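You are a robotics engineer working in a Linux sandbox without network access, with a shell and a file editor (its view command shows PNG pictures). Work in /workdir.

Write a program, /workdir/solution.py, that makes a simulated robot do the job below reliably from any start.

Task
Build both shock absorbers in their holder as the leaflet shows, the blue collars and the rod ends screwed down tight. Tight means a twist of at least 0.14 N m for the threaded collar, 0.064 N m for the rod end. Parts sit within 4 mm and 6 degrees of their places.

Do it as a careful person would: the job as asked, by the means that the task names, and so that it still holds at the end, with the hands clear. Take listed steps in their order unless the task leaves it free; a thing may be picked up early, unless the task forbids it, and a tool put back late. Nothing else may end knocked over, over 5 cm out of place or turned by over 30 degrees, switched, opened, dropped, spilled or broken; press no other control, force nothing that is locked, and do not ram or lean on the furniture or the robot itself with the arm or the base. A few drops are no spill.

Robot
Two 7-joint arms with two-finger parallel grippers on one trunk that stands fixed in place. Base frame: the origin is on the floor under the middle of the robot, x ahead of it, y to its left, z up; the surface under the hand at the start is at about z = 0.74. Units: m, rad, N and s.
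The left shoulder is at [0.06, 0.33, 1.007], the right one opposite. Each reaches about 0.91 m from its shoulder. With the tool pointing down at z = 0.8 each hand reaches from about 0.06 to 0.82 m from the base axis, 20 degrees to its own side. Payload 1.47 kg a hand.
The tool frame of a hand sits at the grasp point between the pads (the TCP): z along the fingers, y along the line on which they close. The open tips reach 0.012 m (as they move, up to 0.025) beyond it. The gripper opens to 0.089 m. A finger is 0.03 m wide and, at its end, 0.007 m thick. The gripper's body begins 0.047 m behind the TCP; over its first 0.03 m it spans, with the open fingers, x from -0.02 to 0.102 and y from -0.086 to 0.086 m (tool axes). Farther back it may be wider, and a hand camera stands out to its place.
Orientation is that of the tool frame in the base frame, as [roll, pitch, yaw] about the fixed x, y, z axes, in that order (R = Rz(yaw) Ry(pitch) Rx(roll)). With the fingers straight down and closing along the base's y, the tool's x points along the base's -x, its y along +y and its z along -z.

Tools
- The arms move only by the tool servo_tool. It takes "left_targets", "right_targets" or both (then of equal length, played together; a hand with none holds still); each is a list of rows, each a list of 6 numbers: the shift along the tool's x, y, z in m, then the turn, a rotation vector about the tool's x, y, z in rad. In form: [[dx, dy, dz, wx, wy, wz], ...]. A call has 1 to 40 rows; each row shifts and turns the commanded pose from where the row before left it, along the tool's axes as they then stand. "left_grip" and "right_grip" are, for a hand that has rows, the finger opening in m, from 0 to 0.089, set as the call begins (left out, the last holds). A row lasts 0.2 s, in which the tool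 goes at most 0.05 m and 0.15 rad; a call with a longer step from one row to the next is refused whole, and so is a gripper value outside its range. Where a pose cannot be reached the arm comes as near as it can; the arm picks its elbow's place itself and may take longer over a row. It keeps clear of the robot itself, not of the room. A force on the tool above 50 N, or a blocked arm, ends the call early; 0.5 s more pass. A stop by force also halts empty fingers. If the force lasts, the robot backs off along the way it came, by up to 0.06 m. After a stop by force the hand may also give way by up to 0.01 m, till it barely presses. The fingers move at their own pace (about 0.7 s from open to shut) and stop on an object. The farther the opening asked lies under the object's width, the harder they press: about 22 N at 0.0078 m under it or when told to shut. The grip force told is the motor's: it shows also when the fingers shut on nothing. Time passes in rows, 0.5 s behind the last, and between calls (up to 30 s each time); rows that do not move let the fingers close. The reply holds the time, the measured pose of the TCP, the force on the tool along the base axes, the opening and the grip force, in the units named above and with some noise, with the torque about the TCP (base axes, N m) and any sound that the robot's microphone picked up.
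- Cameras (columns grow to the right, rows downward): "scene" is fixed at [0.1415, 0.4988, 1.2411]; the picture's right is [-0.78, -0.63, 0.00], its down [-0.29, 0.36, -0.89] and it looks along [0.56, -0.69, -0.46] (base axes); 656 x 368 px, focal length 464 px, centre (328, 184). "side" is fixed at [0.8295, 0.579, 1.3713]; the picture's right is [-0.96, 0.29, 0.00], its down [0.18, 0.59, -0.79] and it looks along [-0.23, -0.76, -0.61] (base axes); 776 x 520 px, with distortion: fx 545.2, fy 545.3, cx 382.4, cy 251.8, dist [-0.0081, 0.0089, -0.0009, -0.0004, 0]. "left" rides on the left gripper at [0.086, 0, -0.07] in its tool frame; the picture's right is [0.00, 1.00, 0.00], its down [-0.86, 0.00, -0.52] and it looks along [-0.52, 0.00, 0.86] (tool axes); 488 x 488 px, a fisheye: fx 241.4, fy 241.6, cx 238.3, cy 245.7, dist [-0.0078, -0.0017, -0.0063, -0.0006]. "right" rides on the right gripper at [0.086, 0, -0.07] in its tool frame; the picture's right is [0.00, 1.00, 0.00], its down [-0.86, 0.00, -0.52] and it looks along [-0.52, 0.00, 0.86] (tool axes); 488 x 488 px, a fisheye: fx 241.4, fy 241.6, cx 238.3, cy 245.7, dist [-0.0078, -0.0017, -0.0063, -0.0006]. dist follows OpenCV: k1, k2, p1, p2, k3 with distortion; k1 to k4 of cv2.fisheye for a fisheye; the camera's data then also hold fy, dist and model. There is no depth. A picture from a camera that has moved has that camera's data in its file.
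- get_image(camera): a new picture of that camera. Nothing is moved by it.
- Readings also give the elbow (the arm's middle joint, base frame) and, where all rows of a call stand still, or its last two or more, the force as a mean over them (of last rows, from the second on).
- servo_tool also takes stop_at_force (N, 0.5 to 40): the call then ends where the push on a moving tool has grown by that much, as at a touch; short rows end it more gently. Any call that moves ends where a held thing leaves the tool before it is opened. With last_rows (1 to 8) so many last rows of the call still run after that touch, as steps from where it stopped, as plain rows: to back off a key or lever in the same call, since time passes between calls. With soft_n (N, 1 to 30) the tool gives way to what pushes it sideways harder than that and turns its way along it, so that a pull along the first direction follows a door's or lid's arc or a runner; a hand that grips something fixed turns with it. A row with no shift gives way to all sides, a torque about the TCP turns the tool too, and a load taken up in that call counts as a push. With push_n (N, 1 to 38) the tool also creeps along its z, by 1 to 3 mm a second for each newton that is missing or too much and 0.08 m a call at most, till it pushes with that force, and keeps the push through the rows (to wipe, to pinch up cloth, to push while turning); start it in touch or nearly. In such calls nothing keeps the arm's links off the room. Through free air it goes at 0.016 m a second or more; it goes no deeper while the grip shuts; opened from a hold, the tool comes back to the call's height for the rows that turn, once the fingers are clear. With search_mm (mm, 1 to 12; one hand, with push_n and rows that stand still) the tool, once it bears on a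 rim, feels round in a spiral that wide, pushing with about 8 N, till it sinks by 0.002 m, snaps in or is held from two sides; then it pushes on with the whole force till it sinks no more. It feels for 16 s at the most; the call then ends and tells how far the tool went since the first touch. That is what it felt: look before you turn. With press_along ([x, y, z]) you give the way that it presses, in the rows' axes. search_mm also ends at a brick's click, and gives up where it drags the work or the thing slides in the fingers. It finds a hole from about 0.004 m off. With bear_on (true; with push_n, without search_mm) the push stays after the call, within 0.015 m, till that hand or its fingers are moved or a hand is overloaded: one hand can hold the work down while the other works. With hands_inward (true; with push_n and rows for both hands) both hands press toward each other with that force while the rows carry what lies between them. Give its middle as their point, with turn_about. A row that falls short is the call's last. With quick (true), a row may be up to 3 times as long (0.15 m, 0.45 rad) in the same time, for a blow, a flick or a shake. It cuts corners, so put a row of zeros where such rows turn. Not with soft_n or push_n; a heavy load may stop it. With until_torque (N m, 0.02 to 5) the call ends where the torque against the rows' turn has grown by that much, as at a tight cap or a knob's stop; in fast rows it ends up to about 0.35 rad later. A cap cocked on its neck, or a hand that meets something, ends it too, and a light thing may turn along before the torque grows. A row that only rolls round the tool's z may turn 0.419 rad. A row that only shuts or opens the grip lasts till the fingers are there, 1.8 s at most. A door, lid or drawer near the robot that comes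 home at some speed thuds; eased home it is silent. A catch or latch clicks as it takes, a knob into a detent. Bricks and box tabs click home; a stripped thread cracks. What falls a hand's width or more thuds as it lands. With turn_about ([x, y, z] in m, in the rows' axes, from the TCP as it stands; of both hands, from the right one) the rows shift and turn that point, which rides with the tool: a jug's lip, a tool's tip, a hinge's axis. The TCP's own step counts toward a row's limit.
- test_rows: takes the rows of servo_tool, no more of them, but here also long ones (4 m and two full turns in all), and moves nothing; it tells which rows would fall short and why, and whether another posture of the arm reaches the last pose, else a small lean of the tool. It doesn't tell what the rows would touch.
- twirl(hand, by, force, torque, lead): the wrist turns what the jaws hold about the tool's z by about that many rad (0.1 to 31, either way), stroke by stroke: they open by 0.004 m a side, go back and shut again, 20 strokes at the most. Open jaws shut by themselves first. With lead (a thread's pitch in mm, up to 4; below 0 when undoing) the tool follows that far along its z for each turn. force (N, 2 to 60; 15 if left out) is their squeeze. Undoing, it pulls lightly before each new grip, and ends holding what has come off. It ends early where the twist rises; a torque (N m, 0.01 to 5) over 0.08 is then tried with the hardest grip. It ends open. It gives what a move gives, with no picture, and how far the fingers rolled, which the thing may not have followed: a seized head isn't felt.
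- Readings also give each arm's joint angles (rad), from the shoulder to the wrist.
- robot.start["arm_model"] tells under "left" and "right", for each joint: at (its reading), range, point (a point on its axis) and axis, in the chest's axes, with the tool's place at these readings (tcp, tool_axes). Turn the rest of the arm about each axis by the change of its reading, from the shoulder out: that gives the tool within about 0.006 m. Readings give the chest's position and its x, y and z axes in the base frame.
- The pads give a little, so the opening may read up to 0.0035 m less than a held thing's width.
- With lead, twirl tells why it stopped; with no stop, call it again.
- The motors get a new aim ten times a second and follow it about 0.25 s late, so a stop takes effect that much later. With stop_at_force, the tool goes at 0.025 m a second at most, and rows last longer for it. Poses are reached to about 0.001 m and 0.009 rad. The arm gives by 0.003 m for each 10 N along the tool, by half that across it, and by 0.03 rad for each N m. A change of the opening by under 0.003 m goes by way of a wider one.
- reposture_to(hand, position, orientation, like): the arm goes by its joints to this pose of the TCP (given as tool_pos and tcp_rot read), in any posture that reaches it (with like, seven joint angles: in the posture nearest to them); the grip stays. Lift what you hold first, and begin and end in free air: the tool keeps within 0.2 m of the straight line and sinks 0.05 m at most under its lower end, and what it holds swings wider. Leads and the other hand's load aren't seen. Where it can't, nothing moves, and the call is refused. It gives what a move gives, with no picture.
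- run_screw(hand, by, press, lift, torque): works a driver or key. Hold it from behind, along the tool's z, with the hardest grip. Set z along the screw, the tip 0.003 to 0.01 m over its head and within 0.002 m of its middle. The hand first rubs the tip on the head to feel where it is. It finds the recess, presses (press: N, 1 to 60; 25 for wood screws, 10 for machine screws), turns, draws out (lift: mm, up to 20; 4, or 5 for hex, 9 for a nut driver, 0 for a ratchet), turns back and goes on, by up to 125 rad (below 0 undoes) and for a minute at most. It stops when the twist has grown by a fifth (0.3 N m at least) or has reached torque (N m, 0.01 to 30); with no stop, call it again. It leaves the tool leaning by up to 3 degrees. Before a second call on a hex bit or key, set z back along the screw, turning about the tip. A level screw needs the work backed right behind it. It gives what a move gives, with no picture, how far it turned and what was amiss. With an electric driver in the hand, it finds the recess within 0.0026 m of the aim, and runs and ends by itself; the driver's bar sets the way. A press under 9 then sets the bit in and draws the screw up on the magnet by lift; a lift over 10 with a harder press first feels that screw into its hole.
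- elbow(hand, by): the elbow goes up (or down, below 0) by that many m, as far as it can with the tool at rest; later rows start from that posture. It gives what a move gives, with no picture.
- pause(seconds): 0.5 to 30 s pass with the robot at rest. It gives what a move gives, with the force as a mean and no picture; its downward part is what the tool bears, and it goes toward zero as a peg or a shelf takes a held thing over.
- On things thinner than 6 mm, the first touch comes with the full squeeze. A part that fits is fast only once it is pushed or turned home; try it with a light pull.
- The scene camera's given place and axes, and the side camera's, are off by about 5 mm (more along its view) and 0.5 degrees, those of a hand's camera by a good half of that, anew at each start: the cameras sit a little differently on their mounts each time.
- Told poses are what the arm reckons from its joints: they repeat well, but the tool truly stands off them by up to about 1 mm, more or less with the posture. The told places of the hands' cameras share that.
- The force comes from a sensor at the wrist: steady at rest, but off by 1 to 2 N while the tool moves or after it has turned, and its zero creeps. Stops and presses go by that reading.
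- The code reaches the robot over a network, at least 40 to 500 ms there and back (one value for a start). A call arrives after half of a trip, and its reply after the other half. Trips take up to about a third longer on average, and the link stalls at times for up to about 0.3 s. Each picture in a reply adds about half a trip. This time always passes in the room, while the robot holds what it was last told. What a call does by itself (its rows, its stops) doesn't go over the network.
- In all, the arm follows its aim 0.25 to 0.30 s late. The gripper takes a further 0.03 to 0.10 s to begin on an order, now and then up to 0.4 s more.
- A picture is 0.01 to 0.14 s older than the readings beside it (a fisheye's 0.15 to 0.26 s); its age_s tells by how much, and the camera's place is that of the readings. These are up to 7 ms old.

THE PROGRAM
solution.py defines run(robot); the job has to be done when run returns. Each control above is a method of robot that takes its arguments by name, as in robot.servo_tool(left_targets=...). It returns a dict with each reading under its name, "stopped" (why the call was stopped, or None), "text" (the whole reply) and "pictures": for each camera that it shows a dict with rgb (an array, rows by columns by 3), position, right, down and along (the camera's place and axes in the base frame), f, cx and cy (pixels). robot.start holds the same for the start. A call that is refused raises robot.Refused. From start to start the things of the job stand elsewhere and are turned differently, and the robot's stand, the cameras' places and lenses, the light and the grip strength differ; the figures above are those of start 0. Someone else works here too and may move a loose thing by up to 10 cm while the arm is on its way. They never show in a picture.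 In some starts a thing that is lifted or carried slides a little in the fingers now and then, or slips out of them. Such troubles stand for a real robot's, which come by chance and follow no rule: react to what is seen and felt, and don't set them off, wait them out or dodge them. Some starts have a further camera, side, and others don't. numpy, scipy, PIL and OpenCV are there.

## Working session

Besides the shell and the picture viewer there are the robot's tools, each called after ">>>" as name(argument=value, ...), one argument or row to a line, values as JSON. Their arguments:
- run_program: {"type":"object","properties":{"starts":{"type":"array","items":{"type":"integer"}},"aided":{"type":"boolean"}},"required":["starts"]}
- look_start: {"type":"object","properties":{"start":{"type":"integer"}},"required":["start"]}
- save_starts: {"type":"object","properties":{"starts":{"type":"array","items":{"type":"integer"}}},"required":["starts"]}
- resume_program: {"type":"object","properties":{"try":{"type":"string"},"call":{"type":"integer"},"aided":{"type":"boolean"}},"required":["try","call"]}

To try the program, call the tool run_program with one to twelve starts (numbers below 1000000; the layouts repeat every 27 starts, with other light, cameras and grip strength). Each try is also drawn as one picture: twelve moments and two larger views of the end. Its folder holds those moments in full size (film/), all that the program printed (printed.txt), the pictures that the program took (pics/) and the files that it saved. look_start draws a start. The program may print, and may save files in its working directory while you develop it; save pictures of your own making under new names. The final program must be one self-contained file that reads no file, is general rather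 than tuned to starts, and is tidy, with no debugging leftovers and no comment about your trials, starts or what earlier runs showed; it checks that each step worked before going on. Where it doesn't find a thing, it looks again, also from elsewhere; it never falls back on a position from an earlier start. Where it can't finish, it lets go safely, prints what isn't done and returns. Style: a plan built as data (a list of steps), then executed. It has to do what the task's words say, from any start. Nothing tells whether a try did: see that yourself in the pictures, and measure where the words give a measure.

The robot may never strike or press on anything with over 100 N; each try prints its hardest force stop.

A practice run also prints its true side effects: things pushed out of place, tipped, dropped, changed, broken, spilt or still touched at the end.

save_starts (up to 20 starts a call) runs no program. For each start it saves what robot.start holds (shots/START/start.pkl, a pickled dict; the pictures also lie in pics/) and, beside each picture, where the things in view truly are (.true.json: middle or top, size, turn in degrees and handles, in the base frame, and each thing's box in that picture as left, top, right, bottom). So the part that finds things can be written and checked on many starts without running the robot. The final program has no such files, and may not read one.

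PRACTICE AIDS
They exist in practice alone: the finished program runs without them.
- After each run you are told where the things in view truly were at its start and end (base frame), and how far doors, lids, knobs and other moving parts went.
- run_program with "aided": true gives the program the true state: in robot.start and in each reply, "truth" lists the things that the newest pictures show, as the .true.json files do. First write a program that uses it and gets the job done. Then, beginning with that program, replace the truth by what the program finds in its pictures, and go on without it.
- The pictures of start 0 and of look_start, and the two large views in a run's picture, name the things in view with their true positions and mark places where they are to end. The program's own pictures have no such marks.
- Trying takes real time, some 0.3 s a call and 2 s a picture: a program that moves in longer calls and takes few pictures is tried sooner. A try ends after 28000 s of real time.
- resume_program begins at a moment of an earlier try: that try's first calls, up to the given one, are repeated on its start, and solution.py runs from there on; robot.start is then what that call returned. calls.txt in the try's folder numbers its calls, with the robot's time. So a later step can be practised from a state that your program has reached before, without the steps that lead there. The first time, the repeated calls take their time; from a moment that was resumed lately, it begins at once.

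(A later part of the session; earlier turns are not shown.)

>>> run_program(
  starts=[200,212,213,214,215,216,217,218,219,220,221,222],
)

```text
start 200: the program ran to its end; ended at 1360 s after 548 calls; force stops 2, the hardest at 50 N; side effects: none; picture: runs/037_start200/film.png
truly, at the start (base frame, m): shock body middle [0.586, 0.085, 0.762], turned -70.0 degrees; preload spacer middle [0.732, 0.109, 0.744], turned 49.0 degrees; bump stop middle [0.712, 0.032, 0.746], turned -87.0 degrees; coil spring middle [0.762, -0.098, 0.777], turned -5.0 degrees; spring cup middle [0.538, 0.193, 0.746], turned -83.0 degrees; shock body middle [0.593, -0.23, 0.762], turned -91.0 degrees; preload spacer middle [0.694, -0.262, 0.744], turned 100.0 degrees; bump stop middle [0.771, -0.157, 0.746], turned 180.0 degrees; coil spring middle [0.687, -0.131, 0.777], turned -9.0 degrees; spring cup middle [0.448, -0.155, 0.746], turned -128.0 degrees; threaded collar middle [0.584, 0.296, 0.744], turned -25.0 degrees; rod end middle [0.728, -0.027, 0.756], turned -78.0 degrees; threaded collar middle [0.471, -0.037, 0.744], turned -89.0 degrees; rod end middle [0.783, -0.262, 0.756], turned -16.0 degrees; shock rest middle [0.573, 0.08, 0.752], turned -70.0 degrees; speed controller middle [0.58, 0.35, 0.75], turned -90.0 degrees
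truly, at the end (base frame, m): shock body middle [0.63, -0.018, 0.812], turned 85.0 degrees; preload spacer middle [0.63, -0.018, 0.784], turned 30.0 degrees; bump stop middle [0.63, -0.018, 0.839], turned -127.0 degrees; coil spring middle [0.63, -0.101, 0.826], turned -120.0 degrees; spring cup middle [0.63, -0.018, 0.865], turned -38.0 degrees; shock body middle [0.63, -0.102, 0.812], turned 87.0 degrees; preload spacer middle [0.63, -0.102, 0.784], turned 117.0 degrees; bump stop middle [0.63, -0.102, 0.839], turned 59.0 degrees; coil spring middle [0.63, -0.018, 0.826], turned 82.0 degrees; spring cup middle [0.63, -0.101, 0.865], turned -83.0 degrees; threaded collar middle [0.63, -0.018, 0.776], turned 150.0 degrees; rod end middle [0.63, -0.018, 0.888], turned 128.0 degrees; threaded collar middle [0.63, -0.102, 0.776], turned 57.0 degrees; rod end middle [0.63, -0.102, 0.888], turned -53.0 degrees; post collar middle [0.525, 0.405, 0.744], turned -90.0 degrees; narrow foam wheel middle [0.565, 0.455, 0.765], turned 0.0 degrees
Both shock absorbers are built.

start 212: the program ran to its end; ended at 1445 s after 584 calls; force stops 1, the hardest at 50 N; side effects: none; picture: runs/037_start212/film.png
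truly, at the start (base frame, m): shock body middle [0.51, -0.042, 0.762], turned -111.0 degrees; preload spacer middle [0.635, 0.272, 0.744], turned 157.0 degrees; bump stop middle [0.648, 0.12, 0.746], turned 76.0 degrees; coil spring middle [0.748, 0.002, 0.777], turned 25.0 degrees; spring cup middle [0.696, 0.094, 0.746], turned -1.0 degrees; shock body middle [0.594, -0.228, 0.762], turned -77.0 degrees; preload spacer middle [0.453, -0.31, 0.744], turned 73.0 degrees; bump stop middle [0.694, -0.409, 0.746], turned 115.0 degrees; coil spring middle [0.538, -0.364, 0.777], turned -95.0 degrees; spring cup middle [0.75, -0.177, 0.746], turned -98.0 degrees; threaded collar middle [0.598, 0.148, 0.744], turned -16.0 degrees; rod end middle [0.672, 0.164, 0.756], turned -133.0 degrees; threaded collar middle [0.718, -0.115, 0.744], turned -73.0 degrees; rod end middle [0.664, -0.355, 0.756], turned -107.0 degrees; shock rest middle [0.497, -0.037, 0.752], turned -111.0 degrees; shock rest middle [0.581, -0.231, 0.752], turned -77.0 degrees
truly, at the end (base frame, m): shock body middle [0.63, -0.018, 0.812], turned 88.0 degrees; preload spacer middle [0.63, -0.017, 0.784], turned 159.0 degrees; bump stop middle [0.63, -0.018, 0.839], turned 47.0 degrees; coil spring middle [0.631, -0.018, 0.826], turned 77.0 degrees; spring cup middle [0.63, -0.018, 0.865], turned -10.0 degrees; shock body middle [0.63, -0.102, 0.812], turned 86.0 degrees; preload spacer middle [0.63, -0.102, 0.784], turned -91.0 degrees; bump stop middle [0.63, -0.102, 0.839], turned -67.0 degrees; coil spring middle [0.63, -0.102, 0.826], turned 115.0 degrees; spring cup middle [0.63, -0.102, 0.865], turned 144.0 degrees; threaded collar middle [0.63, -0.018, 0.776], turned 11.0 degrees; rod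 end middle [0.63, -0.018, 0.888], turned 70.0 degrees; threaded collar middle [0.63, -0.102, 0.776], turned -92.0 degrees; rod end middle [0.63, -0.102, 0.888], turned 116.0 degrees; speed controller middle [0.58, 0.35, 0.75], turned -90.0 degrees; shock rest middle [0.581, -0.231, 0.752], turned -77.0 degrees
Both shock absorbers are built.

start 213: the program ran to its end; ended at 1262 s after 517 calls; force stops 0; side effects: none; picture: runs/037_start213/film.png
truly, at the start (base frame, m): shock body middle [0.597, 0.06, 0.762], turned -61.0 degrees; preload spacer middle [0.656, 0.177, 0.744], turned -76.0 degrees; bump stop middle [0.378, 0.184, 0.746], turned 32.0 degrees; coil spring middle [0.568, 0.185, 0.777], turned -49.0 degrees; spring cup middle [0.604, 0.274, 0.746], turned -135.0 degrees; shock body middle [0.668, -0.191, 0.762], turned -83.0 degrees; preload spacer middle [0.566, -0.277, 0.744], turned 29.0 degrees; bump stop middle [0.483, -0.103, 0.746], turned -14.0 degrees; coil spring middle [0.486, -0.283, 0.777], turned 85.0 degrees; spring cup middle [0.546, -0.03, 0.746], turned -113.0 degrees; threaded collar middle [0.723, -0.01, 0.744], turned 19.0 degrees; rod end middle [0.813, 0.274, 0.756], turned -173.0 degrees; threaded collar middle [0.804, -0.363, 0.744], turned 170.0 degrees; rod end middle [0.748, -0.115, 0.756], turned 89.0 degrees; shock rest middle [0.585, 0.053, 0.752], turned -61.0 degrees; shock rest middle [0.654, -0.193, 0.752], turned -83.0 degrees
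truly, at the end (base frame, m): shock body middle [0.63, -0.018, 0.812], turned 88.0 degrees; preload spacer middle [0.631, -0.018, 0.784], turned -58.0 degrees; bump stop middle [0.631, -0.018, 0.839], turned 95.0 degrees; coil spring middle [0.631, -0.017, 0.826], turned -16.0 degrees; spring cup middle [0.631, -0.018, 0.865], turned -118.0 degrees; shock body middle [0.63, -0.102, 0.812], turned 86.0 degrees; preload spacer middle [0.63, -0.102, 0.784], turned -17.0 degrees; bump stop middle [0.63, -0.102, 0.839], turned 30.0 degrees; coil spring middle [0.629, -0.103, 0.826], turned -76.0 degrees; spring cup middle [0.63, -0.102, 0.865], turned -133.0 degrees; threaded collar middle [0.63, -0.018, 0.776], turned 17.0 degrees; rod end middle [0.63, -0.018, 0.888], turned 63.0 degrees; threaded collar middle [0.63, -0.102, 0.776], turned -77.0 degrees; rod end middle [0.63, -0.102, 0.888], turned 119.0 degrees; post collar middle [0.525, 0.405, 0.744], turned -90.0 degrees; narrow foam wheel middle [0.565, 0.455, 0.765], turned 0.0 degrees
Both shock absorbers are built.

start 214: the program ran to its end; ended at 1674 s after 695 calls; force stops 1, the hardest at 50 N; side effects: none; picture: runs/037_start214/film.png
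truly, at the start (base frame, m): shock body middle [0.663, 0.122, 0.762], turned -75.0 degrees; preload spacer middle [0.654, 0.226, 0.744], turned -82.0 degrees; bump stop middle [0.697, 0.282, 0.746], turned -164.0 degrees; coil spring middle [0.676, -0.13, 0.777], turned 131.0 degrees; spring cup middle [0.477, 0.193, 0.746], turned -2.0 degrees; shock body middle [0.526, -0.177, 0.762], turned -94.0 degrees; preload spacer middle [0.563, -0.369, 0.744], turned 60.0 degrees; bump stop middle [0.793, -0.359, 0.746], turned 131.0 degrees; coil spring middle [0.549, 0.017, 0.777], turned -142.0 degrees; spring cup middle [0.51, -0.28, 0.746], turned 110.0 degrees; threaded collar middle [0.499, -0.076, 0.744], turned 147.0 degrees; rod end middle [0.564, 0.126, 0.756], turned -177.0 degrees; threaded collar middle [0.662, -0.22, 0.744], turned -95.0 degrees; rod end middle [0.686, -0.273, 0.756], turned -167.0 degrees; shock rest middle [0.512, -0.176, 0.752], turned -94.0 degrees; shock rest middle [0.65, 0.119, 0.752], turned -75.0 degrees
truly, at the end (base frame, m): shock body middle [0.63, -0.018, 0.812], turned 86.0 degrees; preload spacer middle [0.63, -0.018, 0.784], turned -87.0 degrees; bump stop middle [0.63, -0.018, 0.839], turned -162.0 degrees; coil spring middle [0.631, -0.101, 0.826], turned 73.0 degrees; spring cup middle [0.63, -0.018, 0.865], turned 176.0 degrees; shock body middle [0.63, -0.102, 0.812], turned 86.0 degrees; preload spacer middle [0.63, -0.102, 0.784], turned -106.0 degrees; bump stop middle [0.63, -0.101, 0.839], turned 132.0 degrees; coil spring middle [0.63, -0.018, 0.826], turned -70.0 degrees; spring cup middle [0.63, -0.101, 0.865], turned -43.0 degrees; threaded collar middle [0.63, -0.018, 0.776], turned 33.0 degrees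; rod end middle [0.63, -0.018, 0.888], turned 66.0 degrees; threaded collar middle [0.63, -0.102, 0.776], turned -135.0 degrees; rod end middle [0.63, -0.102, 0.888], turned -55.0 degrees; speed controller middle [0.58, 0.35, 0.75], turned -90.0 degrees; shock rest middle [0.512, -0.177, 0.752], turned -93.0 degrees
fit the right coil spring: the coil spring did not go down
fit the right coil spring: the coil spring did not go on
fit the right coil spring: the coil spring is no longer where it was
start the left rod end: the rod end sits badly in the fingers
Both shock absorbers are built.

start 215: the program ran to its end; ended at 1261 s after 500 calls; force stops 0; side effects: none; picture: runs/037_start215/film.png
truly, at the start (base frame, m): shock body middle [0.607, 0.118, 0.762], turned -75.0 degrees; preload spacer middle [0.625, 0.252, 0.744], turned -25.0 degrees; bump stop middle [0.514, 0.004, 0.746], turned -82.0 degrees; coil spring middle [0.764, 0.117, 0.777], turned 82.0 degrees; spring cup middle [0.514, -0.05, 0.746], turned 146.0 degrees; shock body middle [0.628, -0.227, 0.762], turned -115.0 degrees; preload spacer middle [0.52, -0.378, 0.744], turned 72.0 degrees; bump stop middle [0.761, -0.209, 0.746], turned 174.0 degrees; coil spring middle [0.718, 0.034, 0.777], turned 29.0 degrees; spring cup middle [0.676, -0.333, 0.746], turned -89.0 degrees; threaded collar middle [0.685, 0.244, 0.744], turned 12.0 degrees; rod end middle [0.735, -0.139, 0.756], turned 139.0 degrees; threaded collar middle [0.495, -0.294, 0.744], turned -153.0 degrees; rod end middle [0.687, -0.4, 0.756], turned 61.0 degrees; shock rest middle [0.593, 0.115, 0.752], turned -75.0 degrees; shock rest middle [0.615, -0.221, 0.752], turned -115.0 degrees
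truly, at the end (base frame, m): shock body middle [0.63, -0.018, 0.812], turned 88.0 degrees; preload spacer middle [0.63, -0.019, 0.784], turned -7.0 degrees; bump stop middle [0.63, -0.018, 0.839], turned -63.0 degrees; coil spring middle [0.63, -0.017, 0.826], turned -35.0 degrees; spring cup middle [0.63, -0.018, 0.865], turned 179.0 degrees; shock body middle [0.63, -0.102, 0.812], turned 87.0 degrees; preload spacer middle [0.63, -0.102, 0.784], turned -58.0 degrees; bump stop middle [0.63, -0.102, 0.839], turned 56.0 degrees; coil spring middle [0.629, -0.102, 0.826], turned -138.0 degrees; spring cup middle [0.63, -0.102, 0.865], turned -88.0 degrees; threaded collar middle [0.63, -0.018, 0.776], turned -33.0 degrees; rod end middle [0.63, -0.018, 0.888], turned -48.0 degrees; threaded collar middle [0.63, -0.102, 0.776], turned 45.0 degrees; rod end middle [0.63, -0.102, 0.888], turned 124.0 degrees; speed controller middle [0.58, 0.35, 0.75], turned -90.0 degrees; shock rest middle [0.615, -0.221, 0.752], turned -115.0 degrees
Both shock absorbers are built.

start 216: the program ran to its end; ended at 1725 s after 705 calls; force stops 1, the hardest at 50 N; side effects: none; picture: runs/037_start216/film.png
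truly, at the start (base frame, m): shock body middle [0.711, 0.054, 0.762], turned -110.0 degrees; preload spacer middle [0.613, 0.204, 0.744], turned 114.0 degrees; bump stop middle [0.754, -0.077, 0.746], turned -107.0 degrees; coil spring middle [0.776, -0.194, 0.777], turned 152.0 degrees; spring cup middle [0.768, -0.136, 0.746], turned -163.0 degrees; shock body middle [0.683, -0.274, 0.762], turned -94.0 degrees; preload spacer middle [0.712, -0.393, 0.744], turned 88.0 degrees; bump stop middle [0.636, -0.356, 0.746], turned 178.0 degrees; coil spring middle [0.507, -0.209, 0.777], turned 133.0 degrees; spring cup middle [0.708, -0.482, 0.746], turned 76.0 degrees; threaded collar middle [0.552, -0.054, 0.744], turned -106.0 degrees; rod end middle [0.717, 0.226, 0.756], turned -29.0 degrees; threaded collar middle [0.622, -0.147, 0.744], turned 53.0 degrees; rod end middle [0.532, -0.267, 0.756], turned 53.0 degrees; shock rest middle [0.669, -0.273, 0.752], turned -94.0 degrees; peg block middle [0.79, -0.372, 0.746], turned -90.0 degrees
truly, at the end (base frame, m): shock body middle [0.68, -0.068, 0.812], turned 86.0 degrees; preload spacer middle [0.68, -0.068, 0.784], turned 122.0 degrees; bump stop middle [0.68, -0.068, 0.839], turned -153.0 degrees; coil spring middle [0.681, -0.152, 0.826], turned -50.0 degrees; spring cup middle [0.68, -0.068, 0.865], turned -86.0 degrees; shock body middle [0.68, -0.152, 0.812], turned 87.0 degrees; preload spacer middle [0.68, -0.152, 0.784], turned -123.0 degrees; bump stop middle [0.68, -0.152, 0.839], turned 4.0 degrees; coil spring middle [0.68, -0.068, 0.826], turned 32.0 degrees; spring cup middle [0.68, -0.152, 0.865], turned 89.0 degrees; threaded collar middle [0.68, -0.068, 0.776], turned -65.0 degrees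; rod end middle [0.68, -0.068, 0.888], turned 106.0 degrees; threaded collar middle [0.68, -0.152, 0.776], turned 144.0 degrees; rod end middle [0.68, -0.152, 0.888], turned -85.0 degrees; post collar middle [0.575, 0.355, 0.744], turned -90.0 degrees; speed controller middle [0.63, 0.3, 0.75], turned -90.0 degrees
fit the right preload spacer: the preload spacer is no longer where it was
fit the left coil spring: the coil spring is no longer where it was
fit the left coil spring: the coil spring has slipped out of the right hand
fit the right coil spring: the coil spring sits badly in the fingers
fit the right coil spring: the coil spring has slipped out of the left hand
Both shock absorbers are built.

start 217: the program ran to its end; ended at 1336 s after 525 calls; force stops 1, the hardest at 50 N; side effects: none; picture: runs/037_start217/film.png
truly, at the start (base frame, m): shock body middle [0.621, 0.073, 0.762], turned -91.0 degrees; preload spacer middle [0.71, -0.023, 0.744], turned 129.0 degrees; bump stop middle [0.606, 0.13, 0.746], turned 43.0 degrees; coil spring middle [0.567, 0.186, 0.777], turned 68.0 degrees; spring cup middle [0.658, 0.17, 0.746], turned -169.0 degrees; shock body middle [0.674, -0.186, 0.762], turned -90.0 degrees; preload spacer middle [0.644, -0.278, 0.744], turned 32.0 degrees; bump stop middle [0.557, -0.324, 0.746], turned 161.0 degrees; coil spring middle [0.62, -0.34, 0.777], turned 168.0 degrees; spring cup middle [0.501, -0.056, 0.746], turned -41.0 degrees; threaded collar middle [0.431, -0.017, 0.744], turned -178.0 degrees; rod end middle [0.759, 0.158, 0.756], turned -66.0 degrees; threaded collar middle [0.577, -0.068, 0.744], turned -114.0 degrees; rod end middle [0.716, -0.129, 0.756], turned 146.0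 degrees; shock rest middle [0.607, 0.073, 0.752], turned -91.0 degrees
truly, at the end (base frame, m): shock body middle [0.63, -0.017, 0.812], turned 93.0 degrees; preload spacer middle [0.63, -0.017, 0.784], turned 4.0 degrees; bump stop middle [0.63, -0.017, 0.839], turned -81.0 degrees; coil spring middle [0.631, -0.017, 0.826], turned 117.0 degrees; spring cup middle [0.63, -0.017, 0.865], turned -150.0 degrees; shock body middle [0.63, -0.102, 0.812], turned 87.0 degrees; preload spacer middle [0.63, -0.101, 0.784], turned 169.0 degrees; bump stop middle [0.63, -0.102, 0.839], turned -18.0 degrees; coil spring middle [0.63, -0.101, 0.826], turned -10.0 degrees; spring cup middle [0.63, -0.102, 0.865], turned -10.0 degrees; threaded collar middle [0.63, -0.017, 0.776], turned -96.0 degrees; rod end middle [0.63, -0.017, 0.888], turned -92.0 degrees; threaded collar middle [0.63, -0.102, 0.776], turned -102.0 degrees; rod end middle [0.63, -0.102, 0.888], turned -57.0 degrees; post collar middle [0.525, 0.405, 0.744], turned -90.0 degrees; speed controller middle [0.58, 0.35, 0.75], turned -90.0 degrees
Both shock absorbers are built.

start 218: the program ran to its end; ended at 1278 s after 518 calls; force stops 0; side effects: none; picture: runs/037_start218/film.png
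truly, at the start (base frame, m): shock body middle [0.525, 0.011, 0.762], turned -117.0 degrees; preload spacer middle [0.73, -0.213, 0.744], turned 6.0 degrees; bump stop middle [0.538, -0.097, 0.746], turned -63.0 degrees; coil spring middle [0.728, 0.089, 0.777], turned 150.0 degrees; spring cup middle [0.582, 0.107, 0.746], turned -145.0 degrees; shock body middle [0.584, -0.28, 0.762], turned -83.0 degrees; preload spacer middle [0.642, -0.468, 0.744], turned 84.0 degrees; bump stop middle [0.805, -0.372, 0.746], turned 100.0 degrees; coil spring middle [0.528, -0.361, 0.777], turned 17.0 degrees; spring cup middle [0.699, -0.281, 0.746], turned -152.0 degrees; threaded collar middle [0.532, -0.148, 0.744], turned 39.0 degrees; rod end middle [0.529, 0.138, 0.756], turned -99.0 degrees; threaded collar middle [0.647, -0.393, 0.744], turned 49.0 degrees; rod end middle [0.592, -0.424, 0.756], turned 167.0 degrees; shock rest middle [0.512, 0.017, 0.752], turned -117.0 degrees; shock rest middle [0.57, -0.282, 0.752], turned -83.0 degrees
truly, at the end (base frame, m): shock body middle [0.63, -0.068, 0.812], turned 86.0 degrees; preload spacer middle [0.63, -0.068, 0.784], turned -100.0 degrees; bump stop middle [0.63, -0.068, 0.839], turned 120.0 degrees; coil spring middle [0.63, -0.069, 0.826], turned 40.0 degrees; spring cup middle [0.63, -0.068, 0.865], turned -170.0 degrees; shock body middle [0.63, -0.152, 0.812], turned 86.0 degrees; preload spacer middle [0.63, -0.151, 0.784], turned -80.0 degrees; bump stop middle [0.63, -0.152, 0.839], turned -21.0 degrees; coil spring middle [0.629, -0.152, 0.826], turned -163.0 degrees; spring cup middle [0.63, -0.152, 0.865], turned 76.0 degrees; threaded collar middle [0.63, -0.068, 0.776], turned 80.0 degrees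; rod end middle [0.63, -0.068, 0.888], turned -52.0 degrees; threaded collar middle [0.63, -0.152, 0.776], turned -135.0 degrees; rod end middle [0.63, -0.152, 0.888], turned -60.0 degrees; post collar middle [0.525, 0.355, 0.744], turned -90.0 degrees; narrow foam wheel middle [0.565, 0.405, 0.765], turned 0.0 degrees
start the right rod end: the rod end sits badly in the fingers
Both shock absorbers are built.

start 219: the program ran to its end; ended at 1313 s after 545 calls; force stops 0; side effects: none; picture: runs/037_start219/film.png
truly, at the start (base frame, m): shock body middle [0.68, 0.053, 0.762], turned -112.0 degrees; preload spacer middle [0.576, -0.02, 0.744], turned 81.0 degrees; bump stop middle [0.503, -0.006, 0.746], turned -172.0 degrees; coil spring middle [0.576, 0.199, 0.777], turned 45.0 degrees; spring cup middle [0.75, -0.189, 0.746], turned 168.0 degrees; shock body middle [0.52, -0.193, 0.762], turned -115.0 degrees; preload spacer middle [0.533, -0.276, 0.744], turned 152.0 degrees; bump stop middle [0.693, -0.139, 0.746], turned -92.0 degrees; coil spring middle [0.742, -0.242, 0.777], turned -169.0 degrees; spring cup middle [0.678, -0.26, 0.746], turned 133.0 degrees; threaded collar middle [0.728, -0.026, 0.744], turned 75.0 degrees; rod end middle [0.67, 0.236, 0.756], turned 168.0 degrees; threaded collar middle [0.563, -0.089, 0.744], turned -140.0 degrees; rod end middle [0.466, -0.026, 0.756], turned -65.0 degrees; shock rest middle [0.508, -0.187, 0.752], turned -115.0 degrees; speed controller middle [0.58, 0.35, 0.75], turned -90.0 degrees
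truly, at the end (base frame, m): shock body middle [0.63, -0.018, 0.812], turned 86.0 degrees; preload spacer middle [0.63, -0.018, 0.784], turned -8.0 degrees; bump stop middle [0.63, -0.018, 0.839], turned 67.0 degrees; coil spring middle [0.631, -0.018, 0.826], turned 74.0 degrees; spring cup middle [0.63, -0.102, 0.865], turned -42.0 degrees; shock body middle [0.63, -0.102, 0.812], turned 89.0 degrees; preload spacer middle [0.631, -0.102, 0.784], turned -25.0 degrees; bump stop middle [0.63, -0.102, 0.839], turned 134.0 degrees; coil spring middle [0.631, -0.102, 0.826], turned 74.0 degrees; spring cup middle [0.63, -0.018, 0.865], turned 28.0 degrees; threaded collar middle [0.63, -0.018, 0.776], turned -59.0 degrees; rod end middle [0.63, -0.018, 0.888], turned -118.0 degrees; threaded collar middle [0.63, -0.102, 0.776], turned -135.0 degrees; rod end middle [0.63, -0.102, 0.888], turned -61.0 degrees; post collar middle [0.525, 0.405, 0.744], turned -90.0 degrees; speed controller middle [0.58, 0.35, 0.75], turned -90.0 degrees
fit the right spring cup: the spring cup has slipped out of the right hand
Both shock absorbers are built.

start 220: the program did not end by itself; ended at 82 s after 41 calls; force stops 0; side effects: none; picture: runs/037_start220/film.png
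truly, at the start (base frame, m): shock body middle [0.651, 0.073, 0.762], turned -77.0 degrees; preload spacer middle [0.844, 0.217, 0.744], turned 132.0 degrees; bump stop middle [0.648, 0.168, 0.746], turned 35.0 degrees; coil spring middle [0.439, -0.047, 0.777], turned -117.0 degrees; spring cup middle [0.441, 0.251, 0.746], turned -13.0 degrees; shock body middle [0.584, -0.237, 0.762], turned -66.0 degrees; preload spacer middle [0.741, -0.249, 0.744], turned 95.0 degrees; bump stop middle [0.537, -0.035, 0.746], turned -178.0 degrees; coil spring middle [0.742, -0.386, 0.777], turned -115.0 degrees; spring cup middle [0.442, -0.372, 0.746], turned -84.0 degrees; threaded collar middle [0.593, 0.18, 0.744], turned 82.0 degrees; rod end middle [0.642, -0.072, 0.76], turned 65.0 degrees; threaded collar middle [0.735, -0.029, 0.744], turned 19.0 degrees; rod end middle [0.678, -0.174, 0.756], turned -21.0 degrees; shock rest middle [0.571, -0.243, 0.752], turned -66.0 degrees; shock rest middle [0.638, 0.07, 0.752], turned -77.0 degrees
truly, at the end (base frame, m): shock body middle [0.651, 0.073, 0.762], turned -77.0 degrees; preload spacer middle [0.844, 0.217, 0.744], turned 132.0 degrees; bump stop middle [0.648, 0.168, 0.746], turned 35.0 degrees; coil spring middle [0.439, -0.047, 0.777], turned -117.0 degrees; spring cup middle [0.441, 0.251, 0.746], turned -13.0 degrees; shock body middle [0.584, -0.237, 0.762], turned -66.0 degrees; preload spacer middle [0.741, -0.249, 0.744], turned 95.0 degrees; bump stop middle [0.537, -0.035, 0.746], turned -178.0 degrees; coil spring middle [0.742, -0.386, 0.777], turned -115.0 degrees; spring cup middle [0.442, -0.372, 0.746], turned -84.0 degrees; threaded collar middle [0.593, 0.18, 0.744], turned 82.0 degrees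; rod end middle [0.642, -0.072, 0.76], turned 65.0 degrees; threaded collar middle [0.735, -0.029, 0.744], turned 19.0 degrees; rod end middle [0.678, -0.174, 0.756], turned -21.0 degrees; shock rest middle [0.638, 0.07, 0.752], turned -77.0 degrees; speed controller middle [0.58, 0.35, 0.75], turned -90.0 degrees

start 221: the program ran to its end; ended at 1323 s after 553 calls; force stops 1, the hardest at 50 N; side effects: none; picture: runs/037_start221/film.png
truly, at the start (base frame, m): shock body middle [0.622, 0.093, 0.762], turned -69.0 degrees; preload spacer middle [0.421, 0.146, 0.744], turned -50.0 degrees; bump stop middle [0.739, -0.014, 0.746], turned 122.0 degrees; coil spring middle [0.625, 0.234, 0.777], turned 120.0 degrees; spring cup middle [0.674, 0.016, 0.746], turned -126.0 degrees; shock body middle [0.599, -0.197, 0.762], turned -78.0 degrees; preload spacer middle [0.666, -0.425, 0.744], turned -180.0 degrees; bump stop middle [0.615, -0.3, 0.746], turned 6.0 degrees; coil spring middle [0.551, -0.047, 0.777], turned 142.0 degrees; spring cup middle [0.4, -0.234, 0.746], turned -55.0 degrees; threaded collar middle [0.705, -0.064, 0.744], turned -112.0 degrees; rod end middle [0.692, 0.242, 0.756], turned 47.0 degrees; threaded collar middle [0.874, -0.351, 0.744], turned -44.0 degrees; rod end middle [0.734, -0.176, 0.756], turned -153.0 degrees; shock rest middle [0.586, -0.2, 0.752], turned -78.0 degrees; shock rest middle [0.608, 0.088, 0.752], turned -69.0 degrees
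truly, at the end (base frame, m): shock body middle [0.63, -0.018, 0.812], turned 86.0 degrees; preload spacer middle [0.63, -0.017, 0.784], turned 27.0 degrees; bump stop middle [0.63, -0.018, 0.839], turned 108.0 degrees; coil spring middle [0.631, -0.018, 0.826], turned 137.0 degrees; spring cup middle [0.63, -0.018, 0.865], turned -107.0 degrees; shock body middle [0.63, -0.102, 0.812], turned 89.0 degrees; preload spacer middle [0.63, -0.102, 0.784], turned 4.0 degrees; bump stop middle [0.63, -0.102, 0.839], turned -174.0 degrees; coil spring middle [0.63, -0.102, 0.826], turned -35.0 degrees; spring cup middle [0.63, -0.102, 0.865], turned -24.0 degrees; threaded collar middle [0.63, -0.018, 0.776], turned -108.0 degrees; rod end middle [0.63, -0.018, 0.888], turned -105.0 degrees; threaded collar middle [0.63, -0.102, 0.776], turned 4.0 degrees; rod end middle [0.63, -0.102, 0.888], turned 147.0 degrees; speed controller middle [0.58, 0.35, 0.75], turned -90.0 degrees; shock rest middle [0.586, -0.2, 0.752], turned -78.0 degrees
Both shock absorbers are built.

start 222: the program ran to its end; ended at 1402 s after 582 calls; force stops 2, the hardest at 50 N; side effects: none; picture: runs/037_start222/film.png
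truly, at the start (base frame, m): shock body middle [0.606, -0.007, 0.762], turned -105.0 degrees; preload spacer middle [0.444, -0.013, 0.744], turned -64.0 degrees; bump stop middle [0.725, -0.02, 0.746], turned 158.0 degrees; coil spring middle [0.728, -0.172, 0.777], turned -13.0 degrees; spring cup middle [0.553, -0.156, 0.746], turned 67.0 degrees; shock body middle [0.631, -0.293, 0.762], turned -57.0 degrees; preload spacer middle [0.711, -0.103, 0.744], turned -145.0 degrees; bump stop middle [0.731, -0.321, 0.746], turned -119.0 degrees; coil spring middle [0.671, -0.392, 0.777], turned 41.0 degrees; spring cup middle [0.47, -0.217, 0.746], turned -154.0 degrees; threaded collar middle [0.769, 0.167, 0.744], turned 119.0 degrees; rod end middle [0.465, 0.111, 0.756], turned -84.0 degrees; threaded collar middle [0.471, -0.489, 0.744], turned -110.0 degrees; rod end middle [0.723, -0.503, 0.756], turned 10.0 degrees; shock rest middle [0.619, -0.301, 0.752], turned -57.0 degrees; shock rest middle [0.593, -0.003, 0.752], turned -105.0 degrees
truly, at the end (base frame, m): shock body middle [0.63, -0.117, 0.812], turned 91.0 degrees; preload spacer middle [0.63, -0.118, 0.784], turned 23.0 degrees; bump stop middle [0.63, -0.118, 0.839], turned 135.0 degrees; coil spring middle [0.63, -0.118, 0.826], turned 53.0 degrees; spring cup middle [0.63, -0.118, 0.865], turned -31.0 degrees; shock body middle [0.63, -0.202, 0.812], turned 87.0 degrees; preload spacer middle [0.63, -0.202, 0.784], turned -54.0 degrees; bump stop middle [0.631, -0.202, 0.839], turned 56.0 degrees; coil spring middle [0.631, -0.202, 0.826], turned -142.0 degrees; spring cup middle [0.631, -0.202, 0.865], turned -130.0 degrees; threaded collar middle [0.63, -0.117, 0.776], turned 91.0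 degrees; rod end middle [0.63, -0.117, 0.888], turned -54.0 degrees; threaded collar middle [0.63, -0.202, 0.776], turned 128.0 degrees; rod end middle [0.63, -0.202, 0.888], turned 96.0 degrees; narrow foam wheel middle [0.565, 0.355, 0.765], turned 0.0 degrees; post collar middle [0.525, 0.305, 0.744], turned -90.0 degrees
fit the left collar: the threaded collar did not go on
fit the right bump stop: the bump stop sits badly in the fingers
start the right rod end: the rod end sits badly in the fingers
Both shock absorbers are built.
```

```bash
cd /workdir; ls runs/037_start220; cat runs/037_start220/printed.txt | head -50; tail -20 runs/037_start220/calls.txt; free -g; nproc
```

```text
calls.txt
film
film.png
pics
printed.txt
solution.py
22 43.2 s get_image
23 48.9 s reposture_to
24 49.1 s get_image
25 52.8 s reposture_to
26 55.0 s reposture_to
27 55.2 s get_image
28 59.1 s reposture_to
29 59.3 s get_image
30 61.4 s reposture_to
31 61.5 s get_image
32 63.1 s reposture_to
33 63.3 s get_image
34 66.0 s reposture_to
35 66.2 s get_image
36 71.0 s reposture_to
37 71.1 s get_image
38 76.0 s reposture_to
39 76.2 s get_image
40 82.0 s reposture_to
41 82.1 s get_image
               total        used        free      shared  buff/cache   available
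Mem:               3           0           3           0           0           3
Swap:              0           0           0
2
```

```bash
cd /workdir; wc -l src/*.py; cat fin; cat mk; cat py; cat dev/tools.py; cat dev/full.py
```

```text
  115 src/a_head.py
   94 src/b_parts.py
  255 src/c_vision.py
  198 src/d_find.py
  290 src/e_arm.py
  258 src/f_bench.py
  336 src/g_job.py
  335 src/h_build.py
 1881 total
#!/bin/bash
cd /workdir; cat src/*.py > solution.py; awk 'length>120{print FILENAME":"FNR": "$0}' src/*.py
./py - <<'PY'
import ast,re,collections
s=open('/workdir/solution.py').read(); t=ast.parse(s); C=collections.Counter(re.findall(r'\w+',s))
N={n.name for n in ast.walk(t) if isinstance(n,(ast.FunctionDef,ast.ClassDef))}|{n.id for n in ast.walk(t) if isinstance(n,ast.Name) and isinstance(n.ctx,ast.Store)}|{n.attr for n in ast.walk(t) if isinstance(n,ast.Attribute) and isinstance(n.ctx,ast.Store)}|{a.asname or a.name for n in ast.walk(t) if isinstance(n,(ast.Import,ast.ImportFrom)) for a in n.names}
print('unused',[n for n in N if C[n]<2],len(s.split('\n')))
for f in ast.walk(t):
    if isinstance(f,ast.FunctionDef):
        L={n.id for n in ast.walk(f) if isinstance(n,ast.Name) and isinstance(n.ctx,ast.Load)}
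        U=({n.id for n in ast.walk(f) if isinstance(n,ast.Name) and isinstance(n.ctx,ast.Store)}|{a.arg for a in f.args.args})-L-{'_','self'}
        if U: print(f.name,U)
PY
#!/bin/bash
cd /workdir; cat src/*.py dev/hook.py dev/common.py "$@" > solution.py
#!/bin/bash
cd /workdir; OMP_NUM_THREADS=1 OPENBLAS_NUM_THREADS=1 PYTHONPATH=/workdir/dev:$PYTHONPATH exec python3 "$@"
import sys,pickle,glob,importlib.util
sys.path.insert(0,'/workdir/dev')
from cam import sheet
import numpy as np,cv2
def lib():
    import types
    m=types.ModuleType('sol'); sys.modules['sol']=m
    src=''.join(open(f).read() for f in sorted(glob.glob('/workdir/src/*.py')))
    open('/workdir/tmp/sol.py','w').write(src)
    exec(compile(src,'/workdir/tmp/sol.py','exec'),m.__dict__); return m
def calls(run):
    out=[]; f=open(glob.glob(f'/workdir/runs/{run}*/calls.pkl')[0] if '_' not in run else f'/workdir/runs/{run}/calls.pkl','rb')
    while True:
        try: out.append(pickle.load(f))
        except Exception: return out
def fmt(pose): return str((pose[:3,3]*1000).round(1).tolist())+' z'+str(pose[:3,2].round(3).tolist())+f' yaw{np.degrees(np.arctan2(pose[1,0],pose[0,0])):.1f}'
def overlay(S,view,outline,pose,size=400,gain=1.3,pad=12,reach=1.5,text=''):
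    pts,n,e,w=S.find_edges(view,outline,pose,reach); uv=view.project(pts)
    if len(uv)==0: uv=view.project(pose[None,:3,3]); e=uv; w=[0]; pad=40
    c=(uv.min(0)+uv.max(0))/2; k=size/((uv.max(0)-uv.min(0)).max()+2*pad)
    M=np.array([[k,0,size/2-k*c[0]],[0,k,size/2-k*c[1]]])
    im=cv2.warpAffine(np.uint8(255*np.clip(view.rgb/255,0,1)**(1/gain)),M,(size,size),flags=cv2.INTER_CUBIC)
    for a,b,ww in zip(uv,e,w):
        cv2.circle(im,np.int32((M@[*a,1]).round()),1,(0,255,0) if ww>0.25 and np.linalg.norm(a-b)<1 else (255,0,255),-1)
    cv2.putText(im,text,(2,12),0,0.45,(255,255,0))
    return im
class FakeArm:
    def __init__(s,S,st,h):
        s.hand=h; s.mount=np.zeros(6); s.balance=150/np.percentile(st["pictures"][h]["rgb"],85,axis=(0,1))

def load(S,run,cal=14):
    """views (with .hand .truth .n), arms, holder"""
    C=calls(run); st=C[0][2]; arms={h:FakeArm(S,st,h) for h in S.HANDS}; rd=dict(st); V=[]
    for i,(n,k,r) in enumerate(C):
        if n=='get_image' and k['camera'] in arms:
            h=k['camera']; a=arms[h]; v=S.View(r['pictures'][h],toolpose(S,rd,h),a.mount,a.balance,rd[h+'_gripper_width']); v.hand=h; v.truth=r.get('truth',[]); v.n=i; V.append(v)
        rd.update(r)
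    return V,arms
def survey(S,run,n=15):
    V,arms=load(S,run); W=V[:n]; h=S.calibrate({a:[v for v in W if v.hand==k] for k,a in arms.items()},S.find_holder(V[0]))
    for v in V[n:]: v.remount(arms[v.hand].mount); v.rebalance(arms[v.hand].balance)
    return V,arms,h
def numbers(run): return [0]+[int(l.split()[0]) for l in open(f'/workdir/runs/{run}/calls.log') if l[0].isdigit() and 'REFUSED' not in l]
def calib(S,run):
    """(arms dict with mount/balance/lens, bench) from the first state after the survey"""
    import re
    fs=sorted(glob.glob(f'/workdir/runs/{run}/state*.pkl'),key=lambda f:int(re.findall(r'\d+',f)[-1])); return state(S,fs[min(1,len(fs)-1)])
def state(S,f):
    ids={**{k.name:k for k in S.KINDS},**{f'{k.name}{i}':l for k in S.KINDS for i,l in enumerate(k.lies)}}
    class U(pickle.Unpickler):
        def persistent_load(s,k): return None if k=='link' else getattr(S,k[6:]) if k.startswith('class:') else ids[k]
    return U(open(f,'rb')).load()[1]
def pics(S,run,want=None):
    """calibrated views by logged call number"""
    C=calls(run); N=numbers(run); arms={a.hand:a for a in calib(S,run)['arms']}; rd={}; V={}
    for n,(name,k,r) in zip(N,C):
        if name=='get_image' and (want is None or n in want):
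            h=k['camera']; a=arms[h]; v=V[n]=S.View(r['pictures'][h],toolpose(S,rd,h),a.mount,a.balance,rd[h+'_gripper_width']); v.hand=h; v.truth=r.get('truth',[]); v.n=n; v.w=rd[h+'_gripper_width']; v.args=(r['pictures'][h],v.tool,a.mount,a.balance,v.w)
        rd.update(r)
    return V
def toolpose(S,rd,h): return S.frame(rd[h+'_tool_pos'],S.Rotation.from_euler('xyz',rd[h+'_tcp_rot']).as_matrix())
# ---- development wrapper: logs, truth comparison, resume
import builtins,traceback
RESUME=None
_IDS={**{k.name:k for k in KINDS},**{f'{k.name}{i}':l for k in KINDS for i,l in enumerate(k.lies)}}
class _P(pickle.Pickler):
    def persistent_id(s,o):
        if isinstance(o,Link): return 'link'
        if isinstance(o,type) and globals().get(o.__name__) is o and o is not Rotation: return 'class:'+o.__name__
        for k,v in _IDS.items():
            if v is o: return k
class _U(pickle.Unpickler):
    def persistent_load(s,k): return s.link if k=='link' else globals()[k[6:]] if k.startswith('class:') else _IDS[k]
def _true(kind,pose):
    mid=apply(pose,kind.height/2*Z); T=[t for t in REC.seen if t['name']==kind.name]
    if not T: return 'no truth'
    t=min(T,key=lambda t:np.linalg.norm(t['centre']-mid))
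    return f"err{((mid-t['centre'])/MM).round(1).tolist()} true yaw{t['yaw']} tilt{t['tilt']}"
def _wrap(cls,name,after):
    if not hasattr(cls,name): return
    f=getattr(cls,name)
    def g(s,*a,**k):
        r=f(s,*a,**k); after(s,r,*a); return r
    setattr(cls,name,g)
def _look(s,r): REC.seen=REC.last.get('truth',[])
_wrap(Arm,'look',_look)
_wrap(Worker,'sight',lambda s,r,arm,t,*a:REC.note('sight',t.kind.name,r,fmt(t.pose),_true(t.kind,t.pose)))
_wrap(Builder,'measure_hold',lambda s,r,arm,*a:REC.note('hold',arm.held.kind.name,fmt(arm.load),_true(arm.held.kind,arm.load)))
_wrap(Builder,'line_up',lambda s,r,arm,shock,*a:REC.note('axis off',((shock.rod-shock.foot)[:2]/MM).round(1)))
_wrap(Worker,'survey',lambda s,r:[REC.note('holder',fmt(s.bench.holder),'leaflet',fmt(inverse(s.bench.holder)@s.bench.leaflet))]+[REC.note(t.kind.name,fmt(t.pose),round(t.score,2)) for t in s.bench.things])
_fit=fit
def fit(*a,**k):
    sh,p=_fit(*a,**k); REC.note(f'fit {sh:.2f} moved',((p-a[2])[:3,3]/MM).round(1),(rotvec(p[:3,:3]@a[2][:3,:3].T)/DEG).round(1)); return sh,p
_identify=identify
def identify(*a,**k):
    t=_identify(*a,**k); REC.note(f'identify {t.kind.name} {t.score:.2f}'); return t
def print(*a,**k):
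    if 'file' not in k: REC.note('PRINT',*a)
    builtins.print(*a,**k)
_carry=carry_out
def carry_out(builder,step):
    REC.note('=====',step.title,f'(after call {REC.n})')
    try: _P(open(f'state{REC.n}.pkl','wb')).dump((step.title,{k:v for k,v in vars(builder).items()}))
    except Exception as e: REC.note('no state',repr(e))
    return _carry(builder,step)
_run=run
def run(robot):
    global REC,Builder,make_plan
    if RESUME:
        src,n=RESUME; st=pickle.load(open(f'/workdir/runs/{src}/calls.pkl','rb'))[2]
        REC=Rec(robot,{**st,**{k:v for k,v in robot.start.items() if k!='pictures'}}); REC.n=n; REC.seen=[]
        b=Builder(REC); u=_U(open(f'/workdir/runs/{src}/state{n}.pkl','rb')); u.link=b.arms[0].link
        title,state=u.load()
        for new,old in zip(b.arms,state['arms']): vars(old).update({**vars(new),**vars(old)})
        vars(b).update(state); plan=make_plan(); plan=plan[[s.title for s in plan].index(title):]
        make_plan=lambda:plan[:STEPS]; Builder=lambda r:b
    else: REC=Rec(robot); REC.seen=[]
    try: _run(REC)
    except Exception: REC.note(traceback.format_exc()); builtins.print(traceback.format_exc()[-400:])
STEPS=99
```

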